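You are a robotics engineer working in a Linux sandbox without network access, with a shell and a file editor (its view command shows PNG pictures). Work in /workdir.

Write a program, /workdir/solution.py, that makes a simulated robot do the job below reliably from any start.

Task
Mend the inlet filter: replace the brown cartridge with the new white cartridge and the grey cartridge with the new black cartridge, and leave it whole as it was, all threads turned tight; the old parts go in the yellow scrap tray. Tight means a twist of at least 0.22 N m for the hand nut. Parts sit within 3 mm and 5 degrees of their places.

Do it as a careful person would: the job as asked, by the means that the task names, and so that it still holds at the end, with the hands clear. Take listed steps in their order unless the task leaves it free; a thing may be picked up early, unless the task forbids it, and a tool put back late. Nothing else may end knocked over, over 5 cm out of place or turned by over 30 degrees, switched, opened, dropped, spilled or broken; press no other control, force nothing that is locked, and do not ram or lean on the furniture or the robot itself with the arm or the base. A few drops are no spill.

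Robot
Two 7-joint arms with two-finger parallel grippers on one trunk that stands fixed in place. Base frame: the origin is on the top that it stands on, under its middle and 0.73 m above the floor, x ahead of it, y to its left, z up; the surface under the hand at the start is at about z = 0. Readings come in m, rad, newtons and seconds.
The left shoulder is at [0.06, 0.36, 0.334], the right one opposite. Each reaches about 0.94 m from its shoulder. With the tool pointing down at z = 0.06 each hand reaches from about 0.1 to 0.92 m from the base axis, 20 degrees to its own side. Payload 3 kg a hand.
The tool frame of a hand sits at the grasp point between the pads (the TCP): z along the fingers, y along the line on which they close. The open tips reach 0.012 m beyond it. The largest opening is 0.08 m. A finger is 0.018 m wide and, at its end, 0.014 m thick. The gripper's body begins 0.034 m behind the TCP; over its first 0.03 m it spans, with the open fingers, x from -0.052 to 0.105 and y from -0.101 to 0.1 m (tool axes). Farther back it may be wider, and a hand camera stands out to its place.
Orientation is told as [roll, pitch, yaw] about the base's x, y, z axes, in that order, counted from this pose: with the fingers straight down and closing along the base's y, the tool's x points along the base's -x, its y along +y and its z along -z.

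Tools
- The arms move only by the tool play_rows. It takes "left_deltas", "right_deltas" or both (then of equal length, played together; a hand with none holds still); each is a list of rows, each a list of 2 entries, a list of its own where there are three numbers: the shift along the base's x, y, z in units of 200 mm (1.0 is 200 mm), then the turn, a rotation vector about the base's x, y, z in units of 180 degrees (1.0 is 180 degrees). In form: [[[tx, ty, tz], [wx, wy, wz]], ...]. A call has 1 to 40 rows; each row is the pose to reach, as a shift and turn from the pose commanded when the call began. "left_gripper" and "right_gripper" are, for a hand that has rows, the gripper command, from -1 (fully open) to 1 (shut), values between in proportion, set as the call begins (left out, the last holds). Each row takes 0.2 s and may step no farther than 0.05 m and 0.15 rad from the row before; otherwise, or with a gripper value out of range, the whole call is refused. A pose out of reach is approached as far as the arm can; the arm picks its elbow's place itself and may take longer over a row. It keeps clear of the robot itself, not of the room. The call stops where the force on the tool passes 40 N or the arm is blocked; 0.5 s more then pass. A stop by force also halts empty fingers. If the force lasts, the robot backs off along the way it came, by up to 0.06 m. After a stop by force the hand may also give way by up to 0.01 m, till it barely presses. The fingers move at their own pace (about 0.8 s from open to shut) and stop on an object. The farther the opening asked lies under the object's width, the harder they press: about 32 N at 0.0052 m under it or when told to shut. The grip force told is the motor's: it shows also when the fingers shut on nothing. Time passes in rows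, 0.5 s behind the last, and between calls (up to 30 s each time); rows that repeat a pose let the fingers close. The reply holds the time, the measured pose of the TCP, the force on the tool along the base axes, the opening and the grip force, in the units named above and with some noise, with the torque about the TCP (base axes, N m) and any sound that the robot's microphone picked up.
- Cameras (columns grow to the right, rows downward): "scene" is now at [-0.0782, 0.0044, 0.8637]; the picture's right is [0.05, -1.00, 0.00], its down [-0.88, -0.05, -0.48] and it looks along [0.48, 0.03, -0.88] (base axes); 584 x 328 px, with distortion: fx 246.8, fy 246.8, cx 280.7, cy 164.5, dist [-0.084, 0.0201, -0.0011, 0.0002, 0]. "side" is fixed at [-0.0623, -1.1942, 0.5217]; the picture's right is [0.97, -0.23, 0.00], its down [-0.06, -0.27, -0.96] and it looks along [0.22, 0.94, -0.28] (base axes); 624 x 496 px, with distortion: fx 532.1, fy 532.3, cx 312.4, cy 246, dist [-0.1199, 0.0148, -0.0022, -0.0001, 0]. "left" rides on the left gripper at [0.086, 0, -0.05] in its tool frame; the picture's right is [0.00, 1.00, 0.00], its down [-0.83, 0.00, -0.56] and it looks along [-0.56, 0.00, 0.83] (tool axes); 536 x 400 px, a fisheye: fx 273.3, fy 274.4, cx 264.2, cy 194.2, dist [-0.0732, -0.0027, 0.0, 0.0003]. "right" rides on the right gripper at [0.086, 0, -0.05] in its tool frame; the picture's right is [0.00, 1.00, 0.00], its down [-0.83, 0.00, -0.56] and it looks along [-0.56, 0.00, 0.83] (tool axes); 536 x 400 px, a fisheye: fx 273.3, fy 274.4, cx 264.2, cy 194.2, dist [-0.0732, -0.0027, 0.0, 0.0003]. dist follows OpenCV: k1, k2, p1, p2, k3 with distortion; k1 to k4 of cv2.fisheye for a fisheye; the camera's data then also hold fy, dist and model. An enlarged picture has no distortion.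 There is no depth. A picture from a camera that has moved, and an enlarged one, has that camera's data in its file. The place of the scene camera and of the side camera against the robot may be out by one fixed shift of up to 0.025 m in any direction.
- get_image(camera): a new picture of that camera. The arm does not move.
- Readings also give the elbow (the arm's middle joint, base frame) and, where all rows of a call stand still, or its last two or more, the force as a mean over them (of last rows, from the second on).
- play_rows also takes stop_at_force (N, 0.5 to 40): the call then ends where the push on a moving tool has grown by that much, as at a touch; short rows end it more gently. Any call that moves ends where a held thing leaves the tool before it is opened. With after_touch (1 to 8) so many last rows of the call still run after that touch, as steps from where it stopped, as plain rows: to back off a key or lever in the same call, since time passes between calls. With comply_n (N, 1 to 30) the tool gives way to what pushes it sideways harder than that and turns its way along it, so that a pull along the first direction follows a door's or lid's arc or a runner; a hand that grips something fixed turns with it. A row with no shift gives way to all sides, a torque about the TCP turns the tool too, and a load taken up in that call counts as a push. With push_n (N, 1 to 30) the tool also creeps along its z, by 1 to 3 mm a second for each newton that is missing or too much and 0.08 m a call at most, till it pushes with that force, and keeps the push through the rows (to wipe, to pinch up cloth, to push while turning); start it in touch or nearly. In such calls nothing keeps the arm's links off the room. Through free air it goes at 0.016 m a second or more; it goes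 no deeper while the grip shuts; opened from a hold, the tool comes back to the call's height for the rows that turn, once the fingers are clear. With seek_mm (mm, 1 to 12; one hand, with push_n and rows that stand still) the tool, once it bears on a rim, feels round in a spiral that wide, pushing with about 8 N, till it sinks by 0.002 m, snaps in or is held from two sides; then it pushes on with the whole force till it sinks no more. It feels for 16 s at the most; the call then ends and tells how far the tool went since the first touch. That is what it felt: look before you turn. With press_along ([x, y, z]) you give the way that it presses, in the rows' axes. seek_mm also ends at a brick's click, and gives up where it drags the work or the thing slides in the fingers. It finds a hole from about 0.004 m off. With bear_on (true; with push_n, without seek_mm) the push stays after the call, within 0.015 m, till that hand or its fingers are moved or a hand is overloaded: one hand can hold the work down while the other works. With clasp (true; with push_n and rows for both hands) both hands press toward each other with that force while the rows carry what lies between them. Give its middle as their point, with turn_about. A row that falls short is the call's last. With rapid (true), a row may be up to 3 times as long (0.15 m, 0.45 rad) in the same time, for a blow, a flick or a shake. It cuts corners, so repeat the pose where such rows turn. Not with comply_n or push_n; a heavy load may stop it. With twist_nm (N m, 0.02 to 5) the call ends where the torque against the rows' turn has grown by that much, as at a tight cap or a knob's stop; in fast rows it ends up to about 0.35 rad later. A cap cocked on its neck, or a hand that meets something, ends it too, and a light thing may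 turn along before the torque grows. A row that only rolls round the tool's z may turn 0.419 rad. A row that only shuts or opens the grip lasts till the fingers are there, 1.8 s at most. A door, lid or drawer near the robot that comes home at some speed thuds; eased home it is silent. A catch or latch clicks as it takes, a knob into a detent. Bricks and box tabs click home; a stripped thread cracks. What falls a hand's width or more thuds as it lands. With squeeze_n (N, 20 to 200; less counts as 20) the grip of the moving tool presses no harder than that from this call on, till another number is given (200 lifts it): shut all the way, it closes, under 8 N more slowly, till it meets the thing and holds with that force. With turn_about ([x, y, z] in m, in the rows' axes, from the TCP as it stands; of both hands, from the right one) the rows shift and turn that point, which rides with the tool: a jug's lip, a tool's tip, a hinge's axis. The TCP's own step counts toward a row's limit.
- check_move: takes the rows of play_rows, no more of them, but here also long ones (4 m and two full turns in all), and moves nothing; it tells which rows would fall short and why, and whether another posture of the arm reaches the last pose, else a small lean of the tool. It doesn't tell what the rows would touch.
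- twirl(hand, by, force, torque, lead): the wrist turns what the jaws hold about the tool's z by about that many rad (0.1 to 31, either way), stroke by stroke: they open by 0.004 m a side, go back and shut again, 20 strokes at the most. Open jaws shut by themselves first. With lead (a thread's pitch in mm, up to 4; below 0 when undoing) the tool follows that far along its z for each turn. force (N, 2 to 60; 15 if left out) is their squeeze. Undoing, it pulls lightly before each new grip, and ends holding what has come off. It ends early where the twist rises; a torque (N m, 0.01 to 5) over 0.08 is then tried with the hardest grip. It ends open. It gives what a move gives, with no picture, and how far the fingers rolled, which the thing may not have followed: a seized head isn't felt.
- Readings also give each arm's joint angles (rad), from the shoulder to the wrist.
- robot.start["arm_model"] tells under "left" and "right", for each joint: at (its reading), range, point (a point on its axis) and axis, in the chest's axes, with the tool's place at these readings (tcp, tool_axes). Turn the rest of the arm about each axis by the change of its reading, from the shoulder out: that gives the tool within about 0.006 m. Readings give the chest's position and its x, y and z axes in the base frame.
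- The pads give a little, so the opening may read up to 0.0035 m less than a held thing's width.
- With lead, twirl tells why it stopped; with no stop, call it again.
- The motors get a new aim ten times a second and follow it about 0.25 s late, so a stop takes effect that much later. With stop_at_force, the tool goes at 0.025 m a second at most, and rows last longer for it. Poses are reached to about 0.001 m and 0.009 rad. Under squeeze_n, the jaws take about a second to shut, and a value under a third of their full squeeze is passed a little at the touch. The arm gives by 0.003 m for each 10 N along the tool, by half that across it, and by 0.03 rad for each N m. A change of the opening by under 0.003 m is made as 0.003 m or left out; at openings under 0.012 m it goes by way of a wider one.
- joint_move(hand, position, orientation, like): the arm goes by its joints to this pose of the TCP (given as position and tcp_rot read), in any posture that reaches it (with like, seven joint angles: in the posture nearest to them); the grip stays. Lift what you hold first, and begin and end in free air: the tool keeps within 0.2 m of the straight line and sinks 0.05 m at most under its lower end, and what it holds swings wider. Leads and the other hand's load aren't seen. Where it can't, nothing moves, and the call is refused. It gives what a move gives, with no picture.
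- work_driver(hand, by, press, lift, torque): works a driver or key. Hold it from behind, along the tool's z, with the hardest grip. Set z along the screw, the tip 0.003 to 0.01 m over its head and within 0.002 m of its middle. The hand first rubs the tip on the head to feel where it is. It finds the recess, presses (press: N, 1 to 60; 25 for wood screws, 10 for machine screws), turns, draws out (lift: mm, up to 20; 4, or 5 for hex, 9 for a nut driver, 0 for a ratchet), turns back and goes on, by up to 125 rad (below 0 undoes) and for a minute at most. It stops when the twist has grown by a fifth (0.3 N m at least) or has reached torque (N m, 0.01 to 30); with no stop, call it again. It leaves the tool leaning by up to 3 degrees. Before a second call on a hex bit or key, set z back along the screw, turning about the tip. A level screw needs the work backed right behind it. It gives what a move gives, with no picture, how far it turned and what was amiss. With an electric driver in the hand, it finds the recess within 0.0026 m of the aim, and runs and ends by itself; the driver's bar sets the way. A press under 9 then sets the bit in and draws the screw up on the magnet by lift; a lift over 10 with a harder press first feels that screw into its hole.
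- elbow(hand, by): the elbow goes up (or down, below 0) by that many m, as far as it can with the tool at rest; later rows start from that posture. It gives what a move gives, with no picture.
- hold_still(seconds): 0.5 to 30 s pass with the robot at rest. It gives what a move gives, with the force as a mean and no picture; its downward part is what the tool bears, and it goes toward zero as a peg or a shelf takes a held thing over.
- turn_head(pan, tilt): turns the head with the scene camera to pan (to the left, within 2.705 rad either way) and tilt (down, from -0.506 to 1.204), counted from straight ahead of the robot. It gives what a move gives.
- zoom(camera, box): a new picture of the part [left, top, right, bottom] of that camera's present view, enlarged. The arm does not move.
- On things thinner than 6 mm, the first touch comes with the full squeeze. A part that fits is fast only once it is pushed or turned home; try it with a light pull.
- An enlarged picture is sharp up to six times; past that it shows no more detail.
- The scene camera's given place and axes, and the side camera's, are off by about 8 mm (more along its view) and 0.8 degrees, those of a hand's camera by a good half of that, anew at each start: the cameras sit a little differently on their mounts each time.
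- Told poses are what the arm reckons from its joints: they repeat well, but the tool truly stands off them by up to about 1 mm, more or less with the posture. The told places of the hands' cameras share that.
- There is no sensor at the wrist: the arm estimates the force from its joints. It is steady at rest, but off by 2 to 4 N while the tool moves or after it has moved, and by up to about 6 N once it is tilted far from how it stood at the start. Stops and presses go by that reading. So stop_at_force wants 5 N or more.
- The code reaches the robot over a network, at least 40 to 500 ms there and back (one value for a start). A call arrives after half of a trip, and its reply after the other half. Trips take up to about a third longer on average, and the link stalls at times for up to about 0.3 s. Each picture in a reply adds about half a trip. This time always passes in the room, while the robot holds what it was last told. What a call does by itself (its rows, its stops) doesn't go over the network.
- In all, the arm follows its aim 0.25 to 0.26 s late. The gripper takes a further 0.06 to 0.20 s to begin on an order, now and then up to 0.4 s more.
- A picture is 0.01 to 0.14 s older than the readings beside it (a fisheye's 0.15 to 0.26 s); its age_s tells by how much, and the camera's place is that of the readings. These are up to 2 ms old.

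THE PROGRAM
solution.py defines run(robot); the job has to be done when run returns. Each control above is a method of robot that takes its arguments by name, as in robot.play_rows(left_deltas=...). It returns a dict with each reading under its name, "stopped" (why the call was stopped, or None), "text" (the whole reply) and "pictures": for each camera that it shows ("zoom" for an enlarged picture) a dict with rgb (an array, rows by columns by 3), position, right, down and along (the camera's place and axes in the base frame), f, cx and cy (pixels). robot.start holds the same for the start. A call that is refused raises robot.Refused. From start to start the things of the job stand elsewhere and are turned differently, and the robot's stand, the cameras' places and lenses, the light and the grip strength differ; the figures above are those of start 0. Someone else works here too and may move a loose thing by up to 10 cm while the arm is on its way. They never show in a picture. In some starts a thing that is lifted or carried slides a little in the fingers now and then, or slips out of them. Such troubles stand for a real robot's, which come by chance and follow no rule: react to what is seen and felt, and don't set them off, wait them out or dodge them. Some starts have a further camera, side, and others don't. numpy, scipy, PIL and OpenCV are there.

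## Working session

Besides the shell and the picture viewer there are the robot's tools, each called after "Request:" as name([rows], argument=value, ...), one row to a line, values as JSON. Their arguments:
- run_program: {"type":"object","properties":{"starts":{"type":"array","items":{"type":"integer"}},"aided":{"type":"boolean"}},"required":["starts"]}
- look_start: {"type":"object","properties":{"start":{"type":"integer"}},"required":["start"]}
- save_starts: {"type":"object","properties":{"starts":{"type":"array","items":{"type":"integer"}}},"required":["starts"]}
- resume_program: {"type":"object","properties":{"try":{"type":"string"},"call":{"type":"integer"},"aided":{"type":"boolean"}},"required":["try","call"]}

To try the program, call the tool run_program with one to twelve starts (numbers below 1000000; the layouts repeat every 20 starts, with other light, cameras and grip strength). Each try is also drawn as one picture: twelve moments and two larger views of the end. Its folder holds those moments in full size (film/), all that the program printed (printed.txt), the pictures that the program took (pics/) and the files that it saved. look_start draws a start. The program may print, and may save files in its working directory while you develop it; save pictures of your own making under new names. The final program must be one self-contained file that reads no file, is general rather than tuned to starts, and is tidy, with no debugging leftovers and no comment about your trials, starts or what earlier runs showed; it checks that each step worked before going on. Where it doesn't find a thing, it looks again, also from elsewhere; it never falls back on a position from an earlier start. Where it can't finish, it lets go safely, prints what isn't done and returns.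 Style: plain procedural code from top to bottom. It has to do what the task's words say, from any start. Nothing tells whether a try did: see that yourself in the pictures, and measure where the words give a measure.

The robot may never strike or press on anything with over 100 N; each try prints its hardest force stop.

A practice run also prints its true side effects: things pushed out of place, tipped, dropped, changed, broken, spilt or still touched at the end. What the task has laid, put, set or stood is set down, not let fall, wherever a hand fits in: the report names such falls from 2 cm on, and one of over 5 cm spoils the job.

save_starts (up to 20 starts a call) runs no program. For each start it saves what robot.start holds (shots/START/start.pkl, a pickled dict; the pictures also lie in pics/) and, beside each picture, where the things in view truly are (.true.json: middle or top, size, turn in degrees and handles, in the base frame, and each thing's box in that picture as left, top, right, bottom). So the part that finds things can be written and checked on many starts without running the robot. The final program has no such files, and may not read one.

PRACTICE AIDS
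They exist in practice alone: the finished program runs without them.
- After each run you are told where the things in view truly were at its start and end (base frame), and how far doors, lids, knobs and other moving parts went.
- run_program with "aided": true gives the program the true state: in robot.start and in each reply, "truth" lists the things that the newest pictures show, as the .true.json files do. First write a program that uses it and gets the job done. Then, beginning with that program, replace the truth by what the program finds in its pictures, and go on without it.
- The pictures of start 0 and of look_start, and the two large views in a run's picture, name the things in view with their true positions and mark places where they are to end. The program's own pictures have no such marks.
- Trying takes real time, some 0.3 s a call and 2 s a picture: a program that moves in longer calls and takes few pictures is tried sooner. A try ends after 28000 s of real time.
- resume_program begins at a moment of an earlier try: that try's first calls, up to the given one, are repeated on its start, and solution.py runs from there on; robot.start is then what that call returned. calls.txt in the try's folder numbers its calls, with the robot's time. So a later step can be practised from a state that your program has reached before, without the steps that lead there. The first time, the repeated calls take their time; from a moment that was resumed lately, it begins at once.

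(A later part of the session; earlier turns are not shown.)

Request:
run_program(starts=[5000,5001,5002,5004,5006,5007,5008,5011,5013,5015,5016,5017], aided=false)

```text
start 5000: the program ran to its end; ended at 1270 s after 392 calls; force stops 0; side effects: none; picture: runs/039_start5000/film.png
truly, at the start (base frame, m): white cartridge middle [0.449, -0.009, 0.023], turned -8.0 degrees; black cartridge middle [0.403, 0.244, 0.023], turned -107.0 degrees; strainer disc middle [0.322, -0.025, 0.097], turned -90.0 degrees; orange cartridge middle [0.322, -0.025, 0.113], turned -90.0 degrees; clear sleeve middle [0.322, -0.025, 0.085], turned -90.0 degrees; filter lid middle [0.322, -0.025, 0.133], turned -90.0 degrees; hand nut middle [0.322, -0.025, 0.153], turned -90.0 degrees; brown cartridge middle [0.322, -0.025, 0.057], turned -90.0 degrees; grey cartridge middle [0.322, -0.025, 0.079], turned -90.0 degrees; scrap tray top [0.392, -0.245, 0.016], turned -90.0 degrees; filter leaflet middle [0.594, -0.015, 0.133], turned -89.0 degrees; pink handkerchief middle [0.903, 0.102, 0.071], its own corners [[0.787, 0.031, 0.071], [0.968, -0.014, 0.071], [1.014, 0.169, 0.071], [0.832, 0.213, 0.071]], 100% lying open; blue handkerchief middle [0.851, 0.353, 0.071], its own corners [[0.791, 0.231, 0.071], [0.968, 0.29, 0.071], [0.91, 0.469, 0.071], [0.733, 0.41, 0.071]], 100% lying open; yellow scrap tray middle [0.392, -0.245, 0.023], turned -90.0 degrees
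truly, at the end (base frame, m): white cartridge middle [0.321, -0.025, 0.057], turned -139.0 degrees; black cartridge middle [0.321, -0.025, 0.079], turned -67.0 degrees; strainer disc middle [0.321, -0.024, 0.096], turned -88.0 degrees; orange cartridge middle [0.321, -0.024, 0.113], turned -79.0 degrees; clear sleeve middle [0.322, -0.025, 0.085], turned -112.0 degrees; filter lid middle [0.321, -0.025, 0.133], turned -89.0 degrees; hand nut middle [0.322, -0.025, 0.153], turned -102.0 degrees; brown cartridge middle [0.393, -0.28, 0.027], turned 23.0 degrees; grey cartridge middle [0.394, -0.213, 0.027], turned 15.0 degrees; scrap tray top [0.392, -0.245, 0.016], turned -90.0 degrees; filter head middle [0.322, -0.025, 0.084], turned -90.0 degrees; grey work board middle [0.322, -0.025, 0.011], turned -90.0 degrees; filter leaflet middle [0.594, -0.015, 0.133], turned -89.0 degrees
truly, parts that move: teal gift box inner wall turns from 90 (shut) to 0 (open) degrees: -0 at the start, -0 to -0 on the way, -0 at the end
The clear sleeve: it left the fingers. Trying again.
The clear sleeve: it does not show on the rod. Trying again.
The filter is mended.

start 5001: the program ran to its end; ended at 1095 s after 322 calls; force stops 0; side effects: none; picture: runs/039_start5001/film.png
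truly, at the start (base frame, m): white cartridge middle [0.312, 0.15, 0.023], turned 66.0 degrees; black cartridge middle [0.437, 0.294, 0.023], turned -30.0 degrees; strainer disc middle [0.322, 0.025, 0.097], turned -90.0 degrees; orange cartridge middle [0.322, 0.025, 0.113], turned -90.0 degrees; clear sleeve middle [0.322, 0.025, 0.085], turned -90.0 degrees; filter lid middle [0.322, 0.025, 0.133], turned -90.0 degrees; hand nut middle [0.322, 0.025, 0.153], turned -90.0 degrees; brown cartridge middle [0.322, 0.025, 0.057], turned -90.0 degrees; grey cartridge middle [0.322, 0.025, 0.079], turned -90.0 degrees; scrap tray top [0.392, -0.195, 0.016], turned -90.0 degrees; filter leaflet middle [0.59, 0.027, 0.133], turned -91.0 degrees; yellow scrap tray middle [0.392, -0.195, 0.023], turned -90.0 degrees; blue handkerchief middle [0.851, 0.403, 0.071], its own corners [[0.791, 0.281, 0.071], [0.968, 0.34, 0.071], [0.91, 0.519, 0.071], [0.733, 0.46, 0.071]], 100% lying open
truly, at the end (base frame, m): white cartridge middle [0.321, 0.025, 0.057], turned -63.0 degrees; black cartridge middle [0.322, 0.026, 0.079], turned 159.0 degrees; strainer disc middle [0.322, 0.026, 0.096], turned -89.0 degrees; orange cartridge middle [0.322, 0.026, 0.113], turned -170.0 degrees; clear sleeve middle [0.322, 0.025, 0.085], turned -129.0 degrees; filter lid middle [0.323, 0.025, 0.133], turned -89.0 degrees; hand nut middle [0.322, 0.025, 0.153], turned -107.0 degrees; brown cartridge middle [0.388, -0.233, 0.027], turned -153.0 degrees; grey cartridge middle [0.394, -0.162, 0.027], turned 19.0 degrees; scrap tray top [0.392, -0.195, 0.016], turned -90.0 degrees; filter head middle [0.322, 0.025, 0.084], turned -90.0 degrees; grey work board middle [0.322, 0.025, 0.011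], turned -90.0 degrees; filter leaflet middle [0.59, 0.027, 0.133], turned -91.0 degrees; yellow scrap tray middle [0.392, -0.195, 0.023], turned -90.0 degrees
truly, parts that move: teal gift box inner wall turns from 90 (shut) to 0 (open) degrees: -0 at the start, -0 to -0 on the way, -0 at the end
The filter is mended.

start 5002: the program ran to its end; ended at 1041 s after 321 calls; force stops 0; side effects: none; picture: runs/039_start5002/film.png
truly, at the start (base frame, m): white cartridge middle [0.41, 0.274, 0.023], turned 36.0 degrees; black cartridge middle [0.313, 0.285, 0.023], turned 103.0 degrees; strainer disc middle [0.272, -0.025, 0.097], turned -90.0 degrees; orange cartridge middle [0.272, -0.025, 0.113], turned -90.0 degrees; clear sleeve middle [0.272, -0.025, 0.085], turned -90.0 degrees; filter lid middle [0.272, -0.025, 0.133], turned -90.0 degrees; hand nut middle [0.272, -0.025, 0.153], turned -90.0 degrees; brown cartridge middle [0.272, -0.025, 0.057], turned -90.0 degrees; grey cartridge middle [0.272, -0.025, 0.079], turned -90.0 degrees; scrap tray top [0.342, -0.245, 0.016], turned -90.0 degrees; filter leaflet middle [0.544, -0.006, 0.133], turned -90.0 degrees; yellow scrap tray middle [0.342, -0.245, 0.023], turned -90.0 degrees
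truly, at the end (base frame, m): white cartridge middle [0.272, -0.025, 0.057], turned -93.0 degrees; black cartridge middle [0.272, -0.025, 0.079], turned -7.0 degrees; strainer disc middle [0.273, -0.024, 0.096], turned -89.0 degrees; orange cartridge middle [0.272, -0.024, 0.113], turned -89.0 degrees; clear sleeve middle [0.272, -0.025, 0.085], turned -88.0 degrees; filter lid middle [0.272, -0.024, 0.133], turned -87.0 degrees; hand nut middle [0.272, -0.025, 0.153], turned -19.0 degrees; brown cartridge middle [0.339, -0.284, 0.027], turned -153.0 degrees; grey cartridge middle [0.345, -0.214, 0.027], turned 15.0 degrees; scrap tray top [0.342, -0.245, 0.016], turned -90.0 degrees; filter leaflet middle [0.544, -0.006, 0.133], turned -90.0 degrees; filter head middle [0.272, -0.025, 0.084], turned -89.0 degrees; grey work board middle [0.272, -0.025, 0.011], turned -90.0 degrees
The filter is mended.

start 5004: the program ran to its end; ended at 1071 s after 316 calls; force stops 0; side effects: none; picture: runs/039_start5004/film.png
truly, at the start (base frame, m): white cartridge middle [0.393, 0.237, 0.023], turned 48.0 degrees; black cartridge middle [0.296, 0.245, 0.023], turned -26.0 degrees; strainer disc middle [0.322, 0.025, 0.097], turned -90.0 degrees; orange cartridge middle [0.322, 0.025, 0.113], turned -90.0 degrees; clear sleeve middle [0.322, 0.025, 0.085], turned -90.0 degrees; filter lid middle [0.322, 0.025, 0.133], turned -90.0 degrees; hand nut middle [0.322, 0.025, 0.153], turned -90.0 degrees; brown cartridge middle [0.322, 0.025, 0.057], turned -90.0 degrees; grey cartridge middle [0.322, 0.025, 0.079], turned -90.0 degrees; scrap tray top [0.392, -0.195, 0.016], turned -90.0 degrees; filter leaflet middle [0.589, 0.053, 0.133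], turned -90.0 degrees; blue handkerchief middle [0.851, 0.403, 0.071], its own corners [[0.791, 0.281, 0.071], [0.968, 0.34, 0.071], [0.91, 0.519, 0.071], [0.733, 0.46, 0.071]], 100% lying open; yellow scrap tray middle [0.392, -0.195, 0.023], turned -90.0 degrees; small yellow t-shirt middle [0.407, 0.529, 0.028], its own corners (two of the hem, then the upper outer ends) [[0.344, 0.547, 0.002], [0.373, 0.46, 0.002], [0.403, 0.433, 0.001], [0.363, 0.611, 0.001]], the middle of its top edge [0.507, 0.508, 0.002], 20% lying open; pink handkerchief middle [0.903, 0.152, 0.071], its own corners [[0.787, 0.081, 0.071], [0.968, 0.036, 0.071], [1.014, 0.219, 0.071], [0.832, 0.263, 0.071]], 100% lying open; filter head middle [0.322, 0.025, 0.084], turned -90.0 degrees
truly, at the end (base frame, m): white cartridge middle [0.321, 0.025, 0.057], turned 68.0 degrees; black cartridge middle [0.321, 0.025, 0.079], turned 5.0 degrees; strainer disc middle [0.322, 0.025, 0.096], turned -148.0 degrees; orange cartridge middle [0.322, 0.025, 0.113], turned -88.0 degrees; clear sleeve middle [0.322, 0.025, 0.085], turned -138.0 degrees; filter lid middle [0.322, 0.025, 0.133], turned -89.0 degrees; hand nut middle [0.322, 0.025, 0.153], turned -108.0 degrees; brown cartridge middle [0.389, -0.23, 0.027], turned -150.0 degrees; grey cartridge middle [0.393, -0.163, 0.027], turned 10.0 degrees; scrap tray top [0.392, -0.195, 0.016], turned -90.0 degrees; filter head middle [0.322, 0.025, 0.084], turned -89.0 degrees; filter leaflet middle [0.589, 0.053, 0.133], turned -90.0 degrees; grey work board middle [0.322, 0.025, 0.011], turned -90.0 degrees; yellow scrap tray middle [0.392, -0.195, 0.023], turned -90.0 degrees
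truly, parts that move: teal gift box front wall turns from 90 (shut) to 0 (open) degrees: -0 at the start, -0 to -0 on the way, -0 at the end; teal gift box wall top turns from 90 (shut) to 0 (open) degrees: -0 at the start, -0 to -0 on the way, -0 at the end; teal gift box inner wall turns from 90 (shut) to 0 (open) degrees: -0 at the start, -0 to -0 on the way, -0 at the end
The filter is mended.

start 5006: the program ran to its end; ended at 1138 s after 340 calls; force stops 0; side effects: none; picture: runs/039_start5006/film.png
truly, at the start (base frame, m): white cartridge middle [0.406, 0.07, 0.023], turned 160.0 degrees; black cartridge middle [0.341, 0.295, 0.023], turned -135.0 degrees; strainer disc middle [0.322, 0.025, 0.097], turned -90.0 degrees; orange cartridge middle [0.322, 0.025, 0.113], turned -90.0 degrees; clear sleeve middle [0.322, 0.025, 0.085], turned -90.0 degrees; filter lid middle [0.322, 0.025, 0.133], turned -90.0 degrees; hand nut middle [0.322, 0.025, 0.153], turned -90.0 degrees; brown cartridge middle [0.322, 0.025, 0.057], turned -90.0 degrees; grey cartridge middle [0.322, 0.025, 0.079], turned -90.0 degrees; scrap tray top [0.392, -0.195, 0.016], turned -90.0 degrees; filter leaflet middle [0.597, 0.023, 0.133], turned -90.0 degrees; yellow scrap tray middle [0.392, -0.195, 0.023], turned -90.0 degrees
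truly, at the end (base frame, m): white cartridge middle [0.322, 0.025, 0.057], turned 20.0 degrees; black cartridge middle [0.322, 0.026, 0.079], turned -146.0 degrees; strainer disc middle [0.322, 0.025, 0.096], turned -80.0 degrees; orange cartridge middle [0.322, 0.025, 0.113], turned -88.0 degrees; clear sleeve middle [0.322, 0.026, 0.085], turned -119.0 degrees; filter lid middle [0.322, 0.026, 0.133], turned -89.0 degrees; hand nut middle [0.322, 0.025, 0.153], turned -40.0 degrees; brown cartridge middle [0.39, -0.233, 0.027], turned -150.0 degrees; grey cartridge middle [0.394, -0.164, 0.027], turned 13.0 degrees; scrap tray top [0.392, -0.195, 0.016], turned -90.0 degrees; filter head middle [0.322, 0.025, 0.084], turned -90.0 degrees; grey work board middle [0.322, 0.025, 0.011], turned -90.0 degrees; filter leaflet middle [0.597, 0.023, 0.133], turned -90.0 degrees; yellow scrap tray middle [0.392, -0.195, 0.023], turned -90.0 degrees
The filter is mended.

start 5007: the program ran to its end; ended at 1335 s after 417 calls; force stops 0; side effects: none; picture: runs/039_start5007/film.png
truly, at the start (base frame, m): white cartridge middle [0.398, 0.086, 0.023], turned -106.0 degrees; black cartridge middle [0.238, 0.131, 0.023], turned 142.0 degrees; strainer disc middle [0.272, 0.025, 0.097], turned -90.0 degrees; orange cartridge middle [0.272, 0.025, 0.113], turned -90.0 degrees; clear sleeve middle [0.272, 0.025, 0.085], turned -90.0 degrees; filter lid middle [0.272, 0.025, 0.133], turned -90.0 degrees; hand nut middle [0.272, 0.025, 0.153], turned -90.0 degrees; brown cartridge middle [0.272, 0.025, 0.057], turned -90.0 degrees; grey cartridge middle [0.272, 0.025, 0.079], turned -90.0 degrees; scrap tray top [0.342, -0.195, 0.016],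 turned -90.0 degrees; filter leaflet middle [0.541, -0.009, 0.133], turned -90.0 degrees; blue handkerchief middle [0.801, 0.403, 0.071], its own corners [[0.741, 0.281, 0.071], [0.918, 0.34, 0.071], [0.86, 0.519, 0.071], [0.683, 0.46, 0.071]], 100% lying open; yellow scrap tray middle [0.342, -0.195, 0.023], turned -90.0 degrees; pink handkerchief middle [0.853, 0.152, 0.071], its own corners [[0.737, 0.081, 0.071], [0.918, 0.036, 0.071], [0.964, 0.219, 0.071], [0.782, 0.263, 0.071]], 100% lying open
truly, at the end (base frame, m): white cartridge middle [0.272, 0.024, 0.057], turned 94.0 degrees; black cartridge middle [0.272, 0.025, 0.079], turned 102.0 degrees; strainer disc middle [0.272, 0.025, 0.096], turned -89.0 degrees; orange cartridge middle [0.271, 0.025, 0.113], turned -99.0 degrees; clear sleeve middle [0.272, 0.025, 0.085], turned -124.0 degrees; filter lid middle [0.272, 0.026, 0.133], turned -86.0 degrees; hand nut middle [0.272, 0.025, 0.153], turned -24.0 degrees; brown cartridge middle [0.343, -0.235, 0.027], turned -72.0 degrees; grey cartridge middle [0.344, -0.161, 0.027], turned 7.0 degrees; scrap tray top [0.342, -0.195, 0.016], turned -90.0 degrees; filter head middle [0.272, 0.025, 0.084], turned -90.0 degrees; filter leaflet middle [0.541, -0.009, 0.133], turned -90.0 degrees; grey work board middle [0.272, 0.025, 0.011], turned -90.0 degrees; yellow scrap tray middle [0.342, -0.195, 0.023], turned -90.0 degrees
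truly, parts that move: teal gift box front wall turns from 90 (shut) to 0 (open) degrees: -0 at the start, -0 to -0 on the way, -0 at the end; teal gift box left front ear turns from 90 (shut) to 0 (open) degrees: -0 at the start, -0 to -0 on the way, -0 at the end; teal gift box wall top turns from 90 (shut) to 0 (open) degrees: -0 at the start, -0 to -0 on the way, -0 at the end; teal gift box inner wall turns from 90 (shut) to 0 (open) degrees: -0 at the start, -0 to -0 on the way, -0 at the end
The clear sleeve: it left the fingers. Trying again.
The filter is mended.

start 5008: the program ran to its end; ended at 1209 s after 327 calls; force stops 0; side effects: none; picture: runs/039_start5008/film.png
truly, at the start (base frame, m): white cartridge middle [0.312, 0.132, 0.023], turned -53.0 degrees; black cartridge middle [0.438, 0.325, 0.023], turned -162.0 degrees; strainer disc middle [0.322, 0.025, 0.097], turned -90.0 degrees; orange cartridge middle [0.322, 0.025, 0.113], turned -90.0 degrees; clear sleeve middle [0.322, 0.025, 0.085], turned -90.0 degrees; filter lid middle [0.322, 0.025, 0.133], turned -90.0 degrees; hand nut middle [0.322, 0.025, 0.153], turned -90.0 degrees; brown cartridge middle [0.322, 0.025, 0.057], turned -90.0 degrees; grey cartridge middle [0.322, 0.025, 0.079], turned -90.0 degrees; scrap tray top [0.392, -0.195, 0.016], turned -90.0 degrees; yellow scrap tray middle [0.392, -0.195, 0.023], turned -90.0 degrees; filter leaflet middle [0.582, 0.054, 0.133], turned -90.0 degrees; filter head middle [0.322, 0.025, 0.084], turned -90.0 degrees; small yellow t-shirt middle [0.407, 0.529, 0.028], its own corners (two of the hem, then the upper outer ends) [[0.344, 0.547, 0.002], [0.373, 0.46, 0.002], [0.403, 0.433, 0.001],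 [0.363, 0.611, 0.001]], the middle of its top edge [0.507, 0.508, 0.002], 20% lying open; blue handkerchief middle [0.851, 0.403, 0.071], its own corners [[0.791, 0.281, 0.071], [0.968, 0.34, 0.071], [0.91, 0.519, 0.071], [0.733, 0.46, 0.071]], 100% lying open; grey work board middle [0.322, 0.025, 0.011], turned -90.0 degrees
truly, at the end (base frame, m): white cartridge middle [0.322, 0.024, 0.057], turned 177.0 degrees; black cartridge middle [0.322, 0.025, 0.079], turned 28.0 degrees; strainer disc middle [0.322, 0.025, 0.096], turned -89.0 degrees; orange cartridge middle [0.321, 0.025, 0.113], turned -109.0 degrees; clear sleeve middle [0.322, 0.025, 0.085], turned -138.0 degrees; filter lid middle [0.322, 0.025, 0.133], turned -87.0 degrees; hand nut middle [0.322, 0.025, 0.153], turned -49.0 degrees; brown cartridge middle [0.387, -0.232, 0.027], turned -152.0 degrees; grey cartridge middle [0.395, -0.161, 0.027], turned 19.0 degrees; scrap tray top [0.392, -0.195, 0.016], turned -90.0 degrees; filter head middle [0.322, 0.025, 0.084], turned -89.0 degrees; filter leaflet middle [0.582, 0.054, 0.133], turned -90.0 degrees; grey work board middle [0.322, 0.025, 0.011], turned -90.0 degrees; yellow scrap tray middle [0.392, -0.195, 0.023], turned -90.0 degrees
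truly, parts that move: teal gift box front wall turns from 90 (shut) to 0 (open) degrees: -0 at the start, -0 to -0 on the way, -0 at the end; teal gift box wall top turns from 90 (shut) to 0 (open) degrees: -0 at the start, -0 to -0 on the way, -0 at the end; teal gift box inner wall turns from 90 (shut) to 0 (open) degrees: -0 at the start, -0 to -0 on the way, -0 at the end; teal gift box right front ear turns from 90 (shut) to 0 (open) degrees: -0 at the start, -0 to -0 on the way, -0 at the end
The filter is mended.

start 5011: the program ran to its end; ended at 1105 s after 318 calls; force stops 0; side effects: none; picture: runs/039_start5011/film.png
truly, at the start (base frame, m): white cartridge middle [0.398, 0.153, 0.023], turned -64.0 degrees; black cartridge middle [0.323, 0.137, 0.023], turned 18.0 degrees; strainer disc middle [0.322, -0.025, 0.097], turned -90.0 degrees; orange cartridge middle [0.322, -0.025, 0.113], turned -90.0 degrees; clear sleeve middle [0.322, -0.025, 0.085], turned -90.0 degrees; filter lid middle [0.322, -0.025, 0.133], turned -90.0 degrees; hand nut middle [0.322, -0.025, 0.153], turned -90.0 degrees; brown cartridge middle [0.322, -0.025, 0.057], turned -90.0 degrees; grey cartridge middle [0.322, -0.025, 0.079], turned -90.0 degrees; scrap tray top [0.392, -0.245, 0.016], turned -90.0 degrees; blue handkerchief middle [0.851, 0.353, 0.071], its own corners [[0.791, 0.231, 0.071], [0.968, 0.29, 0.071], [0.91, 0.469, 0.071], [0.733, 0.41, 0.071]], 100% lying open; filter leaflet middle [0.588, -0.019, 0.133], turned -90.0 degrees; yellow scrap tray middle [0.392, -0.245, 0.023], turned -90.0 degrees; pink handkerchief middle [0.903, 0.102, 0.071], its own corners [[0.787, 0.031, 0.071], [0.968, -0.014, 0.071], [1.014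, 0.169, 0.071], [0.832, 0.213, 0.071]], 100% lying open; small yellow t-shirt middle [0.407, 0.479, 0.028], its own corners (two of the hem, then the upper outer ends) [[0.344, 0.497, 0.002], [0.373, 0.41, 0.002], [0.403, 0.383, 0.001], [0.363, 0.561, 0.001]], the middle of its top edge [0.507, 0.458, 0.002], 20% lying open
truly, at the end (base frame, m): white cartridge middle [0.322, -0.025, 0.057], turned -43.0 degrees; black cartridge middle [0.323, -0.024, 0.079], turned 8.0 degrees; strainer disc middle [0.322, -0.024, 0.096], turned -89.0 degrees; orange cartridge middle [0.322, -0.025, 0.113], turned -86.0 degrees; clear sleeve middle [0.322, -0.025, 0.085], turned -127.0 degrees; filter lid middle [0.322, -0.025, 0.133], turned -88.0 degrees; hand nut middle [0.322, -0.025, 0.153], turned -108.0 degrees; brown cartridge middle [0.394, -0.278, 0.027], turned 20.0 degrees; grey cartridge middle [0.395, -0.209, 0.027], turned 19.0 degrees; scrap tray top [0.392, -0.245, 0.016], turned -90.0 degrees; filter head middle [0.322, -0.025, 0.084], turned -89.0 degrees; filter leaflet middle [0.588, -0.019, 0.133], turned -90.0 degrees; grey work board middle [0.322, -0.025, 0.011], turned -90.0 degrees
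The filter is mended.

start 5013: the program ran to its end; ended at 1181 s after 318 calls; force stops 0; side effects: none; picture: runs/039_start5013/film.png
truly, at the start (base frame, m): white cartridge middle [0.429, 0.212, 0.023], turned -100.0 degrees; black cartridge middle [0.347, 0.265, 0.023], turned -158.0 degrees; strainer disc middle [0.322, 0.025, 0.097], turned -90.0 degrees; orange cartridge middle [0.322, 0.025, 0.113], turned -90.0 degrees; clear sleeve middle [0.322, 0.025, 0.085], turned -90.0 degrees; filter lid middle [0.322, 0.025, 0.133], turned -90.0 degrees; hand nut middle [0.322, 0.025, 0.153], turned -90.0 degrees; brown cartridge middle [0.322, 0.025, 0.057], turned -90.0 degrees; grey cartridge middle [0.322, 0.025, 0.079], turned -90.0 degrees; scrap tray top [0.392, -0.195, 0.016], turned -90.0 degrees; filter leaflet middle [0.588, 0.017, 0.133], turned -90.0 degrees; yellow scrap tray middle [0.392, -0.195, 0.023], turned -90.0 degrees; small yellow t-shirt middle [0.407, 0.529, 0.028], its own corners (two of the hem, then the upper outer ends) [[0.344, 0.547, 0.002], [0.373, 0.46, 0.002], [0.403, 0.433, 0.001], [0.363, 0.611, 0.001]], the middle of its top edge [0.507, 0.508, 0.002], 20% lying open; filter head middle [0.322, 0.025, 0.084], turned -90.0 degrees
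truly, at the end (base frame, m): white cartridge middle [0.322, 0.025, 0.057], turned -27.0 degrees; black cartridge middle [0.321, 0.025, 0.079], turned -169.0 degrees; strainer disc middle [0.322, 0.025, 0.096], turned -90.0 degrees; orange cartridge middle [0.322, 0.025, 0.113], turned -89.0 degrees; clear sleeve middle [0.322, 0.025, 0.085], turned -106.0 degrees; filter lid middle [0.322, 0.024, 0.133], turned -85.0 degrees; hand nut middle [0.322, 0.025, 0.153], turned -88.0 degrees; brown cartridge middle [0.392, -0.233, 0.027], turned -151.0 degrees; grey cartridge middle [0.396, -0.163, 0.027], turned 11.0 degrees; scrap tray top [0.392, -0.195, 0.016], turned -90.0 degrees; filter head middle [0.322, 0.025, 0.084], turned -90.0 degrees; filter leaflet middle [0.588, 0.017, 0.133], turned -90.0 degrees; grey work board middle [0.322, 0.025, 0.011], turned -90.0 degrees; yellow scrap tray middle [0.392, -0.195, 0.023], turned -90.0 degrees
The filter is mended.

start 5015: the program ran to its end; ended at 1078 s after 316 calls; force stops 0; side effects: none; picture: runs/039_start5015/film.png
truly, at the start (base frame, m): white cartridge middle [0.302, 0.174, 0.023], turned -38.0 degrees; black cartridge middle [0.431, 0.27, 0.023], turned -72.0 degrees; strainer disc middle [0.322, 0.025, 0.097], turned -90.0 degrees; orange cartridge middle [0.322, 0.025, 0.113], turned -90.0 degrees; clear sleeve middle [0.322, 0.025, 0.085], turned -90.0 degrees; filter lid middle [0.322, 0.025, 0.133], turned -90.0 degrees; hand nut middle [0.322, 0.025, 0.153], turned -90.0 degrees; brown cartridge middle [0.322, 0.025, 0.057], turned -90.0 degrees; grey cartridge middle [0.322, 0.025, 0.079], turned -90.0 degrees; scrap tray top [0.392, -0.195, 0.016],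 turned -90.0 degrees; filter leaflet middle [0.597, 0.041, 0.133], turned -90.0 degrees; yellow scrap tray middle [0.392, -0.195, 0.023], turned -90.0 degrees; filter head middle [0.322, 0.025, 0.084], turned -90.0 degrees
truly, at the end (base frame, m): white cartridge middle [0.321, 0.025, 0.057], turned -118.0 degrees; black cartridge middle [0.321, 0.025, 0.079], turned -13.0 degrees; strainer disc middle [0.322, 0.025, 0.096], turned -56.0 degrees; orange cartridge middle [0.322, 0.025, 0.113], turned -88.0 degrees; clear sleeve middle [0.322, 0.025, 0.085], turned -119.0 degrees; filter lid middle [0.322, 0.025, 0.133], turned -89.0 degrees; hand nut middle [0.322, 0.025, 0.153], turned -95.0 degrees; brown cartridge middle [0.388, -0.232, 0.027], turned -152.0 degrees; grey cartridge middle [0.392, -0.161, 0.027], turned 18.0 degrees; scrap tray top [0.392, -0.195, 0.016], turned -90.0 degrees; filter head middle [0.322, 0.025, 0.084], turned -90.0 degrees; grey work board middle [0.322, 0.025, 0.011], turned -90.0 degrees; filter leaflet middle [0.597, 0.041, 0.133], turned -90.0 degrees; yellow scrap tray middle [0.392, -0.195, 0.023], turned -90.0 degrees
The filter is mended.

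start 5016: the program ran to its end; ended at 1055 s after 320 calls; force stops 0; side effects: none; picture: runs/039_start5016/film.png
truly, at the start (base frame, m): white cartridge middle [0.387, 0.245, 0.023], turned 6.0 degrees; black cartridge middle [0.459, 0.208, 0.023], turned -131.0 degrees; strainer disc middle [0.322, -0.075, 0.097], turned -90.0 degrees; orange cartridge middle [0.322, -0.075, 0.113], turned -90.0 degrees; clear sleeve middle [0.322, -0.075, 0.085], turned -90.0 degrees; filter lid middle [0.322, -0.075, 0.133], turned -90.0 degrees; hand nut middle [0.322, -0.075, 0.153], turned -90.0 degrees; brown cartridge middle [0.322, -0.075, 0.057], turned -90.0 degrees; grey cartridge middle [0.322, -0.075, 0.079], turned -90.0 degrees; scrap tray top [0.392, -0.295, 0.016], turned -90.0 degrees; filter leaflet middle [0.595, -0.055, 0.133], turned -91.0 degrees; yellow scrap tray middle [0.392, -0.295, 0.023], turned -90.0 degrees; filter head middle [0.322, -0.075, 0.084], turned -90.0 degrees; grey work board middle [0.322, -0.075, 0.011], turned -90.0 degrees; pink handkerchief middle [0.903, 0.052, 0.071], its own corners [[0.787, -0.019, 0.071], [0.968, -0.064, 0.071], [1.014, 0.119, 0.071], [0.832, 0.163, 0.071]], 100% lying open
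truly, at the end (base frame, m): white cartridge middle [0.322, -0.076, 0.057], turned 63.0 degrees; black cartridge middle [0.322, -0.075, 0.079], turned 89.0 degrees; strainer disc middle [0.322, -0.075, 0.096], turned -88.0 degrees; orange cartridge middle [0.322, -0.075, 0.113], turned -110.0 degrees; clear sleeve middle [0.323, -0.075, 0.085], turned -89.0 degrees; filter lid middle [0.322, -0.075, 0.133], turned -89.0 degrees; hand nut middle [0.322, -0.075, 0.153], turned -19.0 degrees; brown cartridge middle [0.39, -0.333, 0.027], turned 20.0 degrees; grey cartridge middle [0.391, -0.263, 0.027], turned 20.0 degrees; scrap tray top [0.392, -0.295, 0.016], turned -90.0 degrees; filter head middle [0.322, -0.075, 0.084], turned -89.0 degrees; filter leaflet middle [0.595, -0.055, 0.133], turned -91.0 degrees; grey work board middle [0.322, -0.075, 0.011], turned -90.0 degrees
The filter is mended.

start 5017: the program ran to its end; ended at 1206 s after 353 calls; force stops 0; side effects: none; picture: runs/039_start5017/film.png
truly, at the start (base frame, m): white cartridge middle [0.289, 0.064, 0.023], turned -142.0 degrees; black cartridge middle [0.396, 0.048, 0.023], turned -66.0 degrees; strainer disc middle [0.322, -0.075, 0.097], turned -90.0 degrees; orange cartridge middle [0.322, -0.075, 0.113], turned -90.0 degrees; clear sleeve middle [0.322, -0.075, 0.085], turned -90.0 degrees; filter lid middle [0.322, -0.075, 0.133], turned -90.0 degrees; hand nut middle [0.322, -0.075, 0.153], turned -90.0 degrees; brown cartridge middle [0.322, -0.075, 0.057], turned -90.0 degrees; grey cartridge middle [0.322, -0.075, 0.079], turned -90.0 degrees; scrap tray top [0.392, -0.295, 0.016], turned -90.0 degrees; filter leaflet middle [0.588, -0.06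, 0.133], turned -92.0 degrees; yellow scrap tray middle [0.392, -0.295, 0.023], turned -90.0 degrees; filter head middle [0.322, -0.075, 0.084], turned -90.0 degrees; grey work board middle [0.322, -0.075, 0.011], turned -90.0 degrees
truly, at the end (base frame, m): white cartridge middle [0.322, -0.075, 0.057], turned 107.0 degrees; black cartridge middle [0.321, -0.075, 0.079], turned -77.0 degrees; strainer disc middle [0.323, -0.075, 0.096], turned -90.0 degrees; orange cartridge middle [0.323, -0.075, 0.113], turned -80.0 degrees; clear sleeve middle [0.321, -0.075, 0.085], turned -110.0 degrees; filter lid middle [0.322, -0.075, 0.133], turned -110.0 degrees; hand nut middle [0.322, -0.075, 0.153], turned -115.0 degrees; brown cartridge middle [0.392, -0.33, 0.027], turned 20.0 degrees; grey cartridge middle [0.394, -0.265, 0.027], turned 12.0 degrees; scrap tray top [0.392, -0.295, 0.016], turned -90.0 degrees; filter head middle [0.322, -0.075, 0.084], turned -89.0 degrees; filter leaflet middle [0.588, -0.06, 0.133], turned -92.0 degrees; grey work board middle [0.322, -0.075, 0.011], turned -90.0 degrees
The filter is mended.
```

```bash
cd /workdir && cmp solution.py runs/039_start5000/solution.py && cmp solution.py final_v2.py && echo "solution.py is the tested file"; grep -n "^import\|^from\|open(" solution.py; cat runs/039_start*/printed.txt | sort | uniq -c
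```

```text
solution.py is the tested file
8:from types import SimpleNamespace
10:import cv2
11:import numpy as np
12:from scipy.ndimage import gaussian_filter1d
13:from scipy.optimize import least_squares, minimize
14:from scipy.spatial.transform import Rotation
      1 The clear sleeve: it does not show on the rod. Trying again.
      2 The clear sleeve: it left the fingers. Trying again.
     12 The filter is mended.
```

View /workdir/runs/039_start5000/film.png

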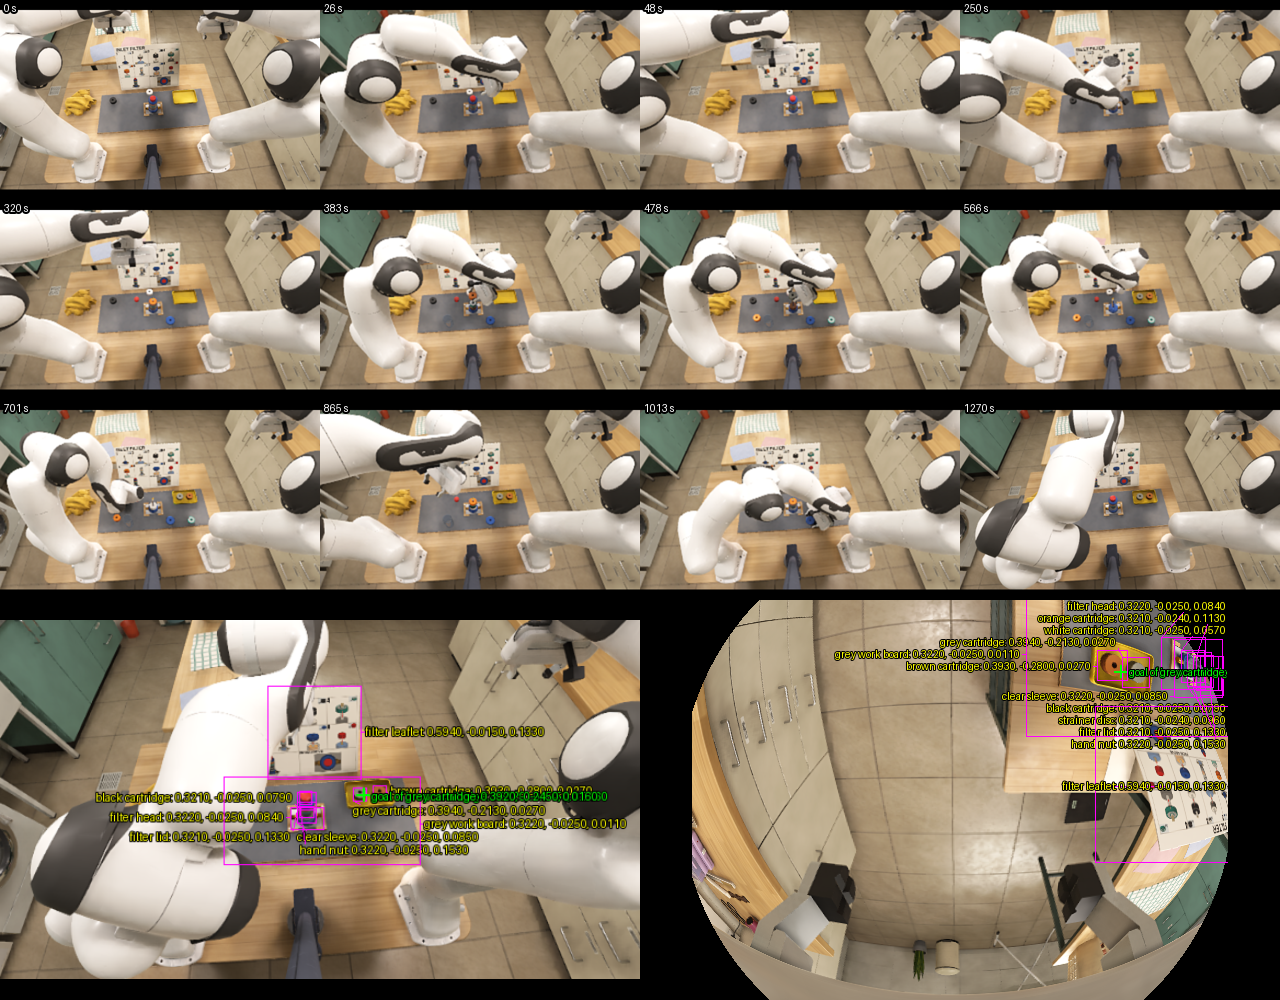

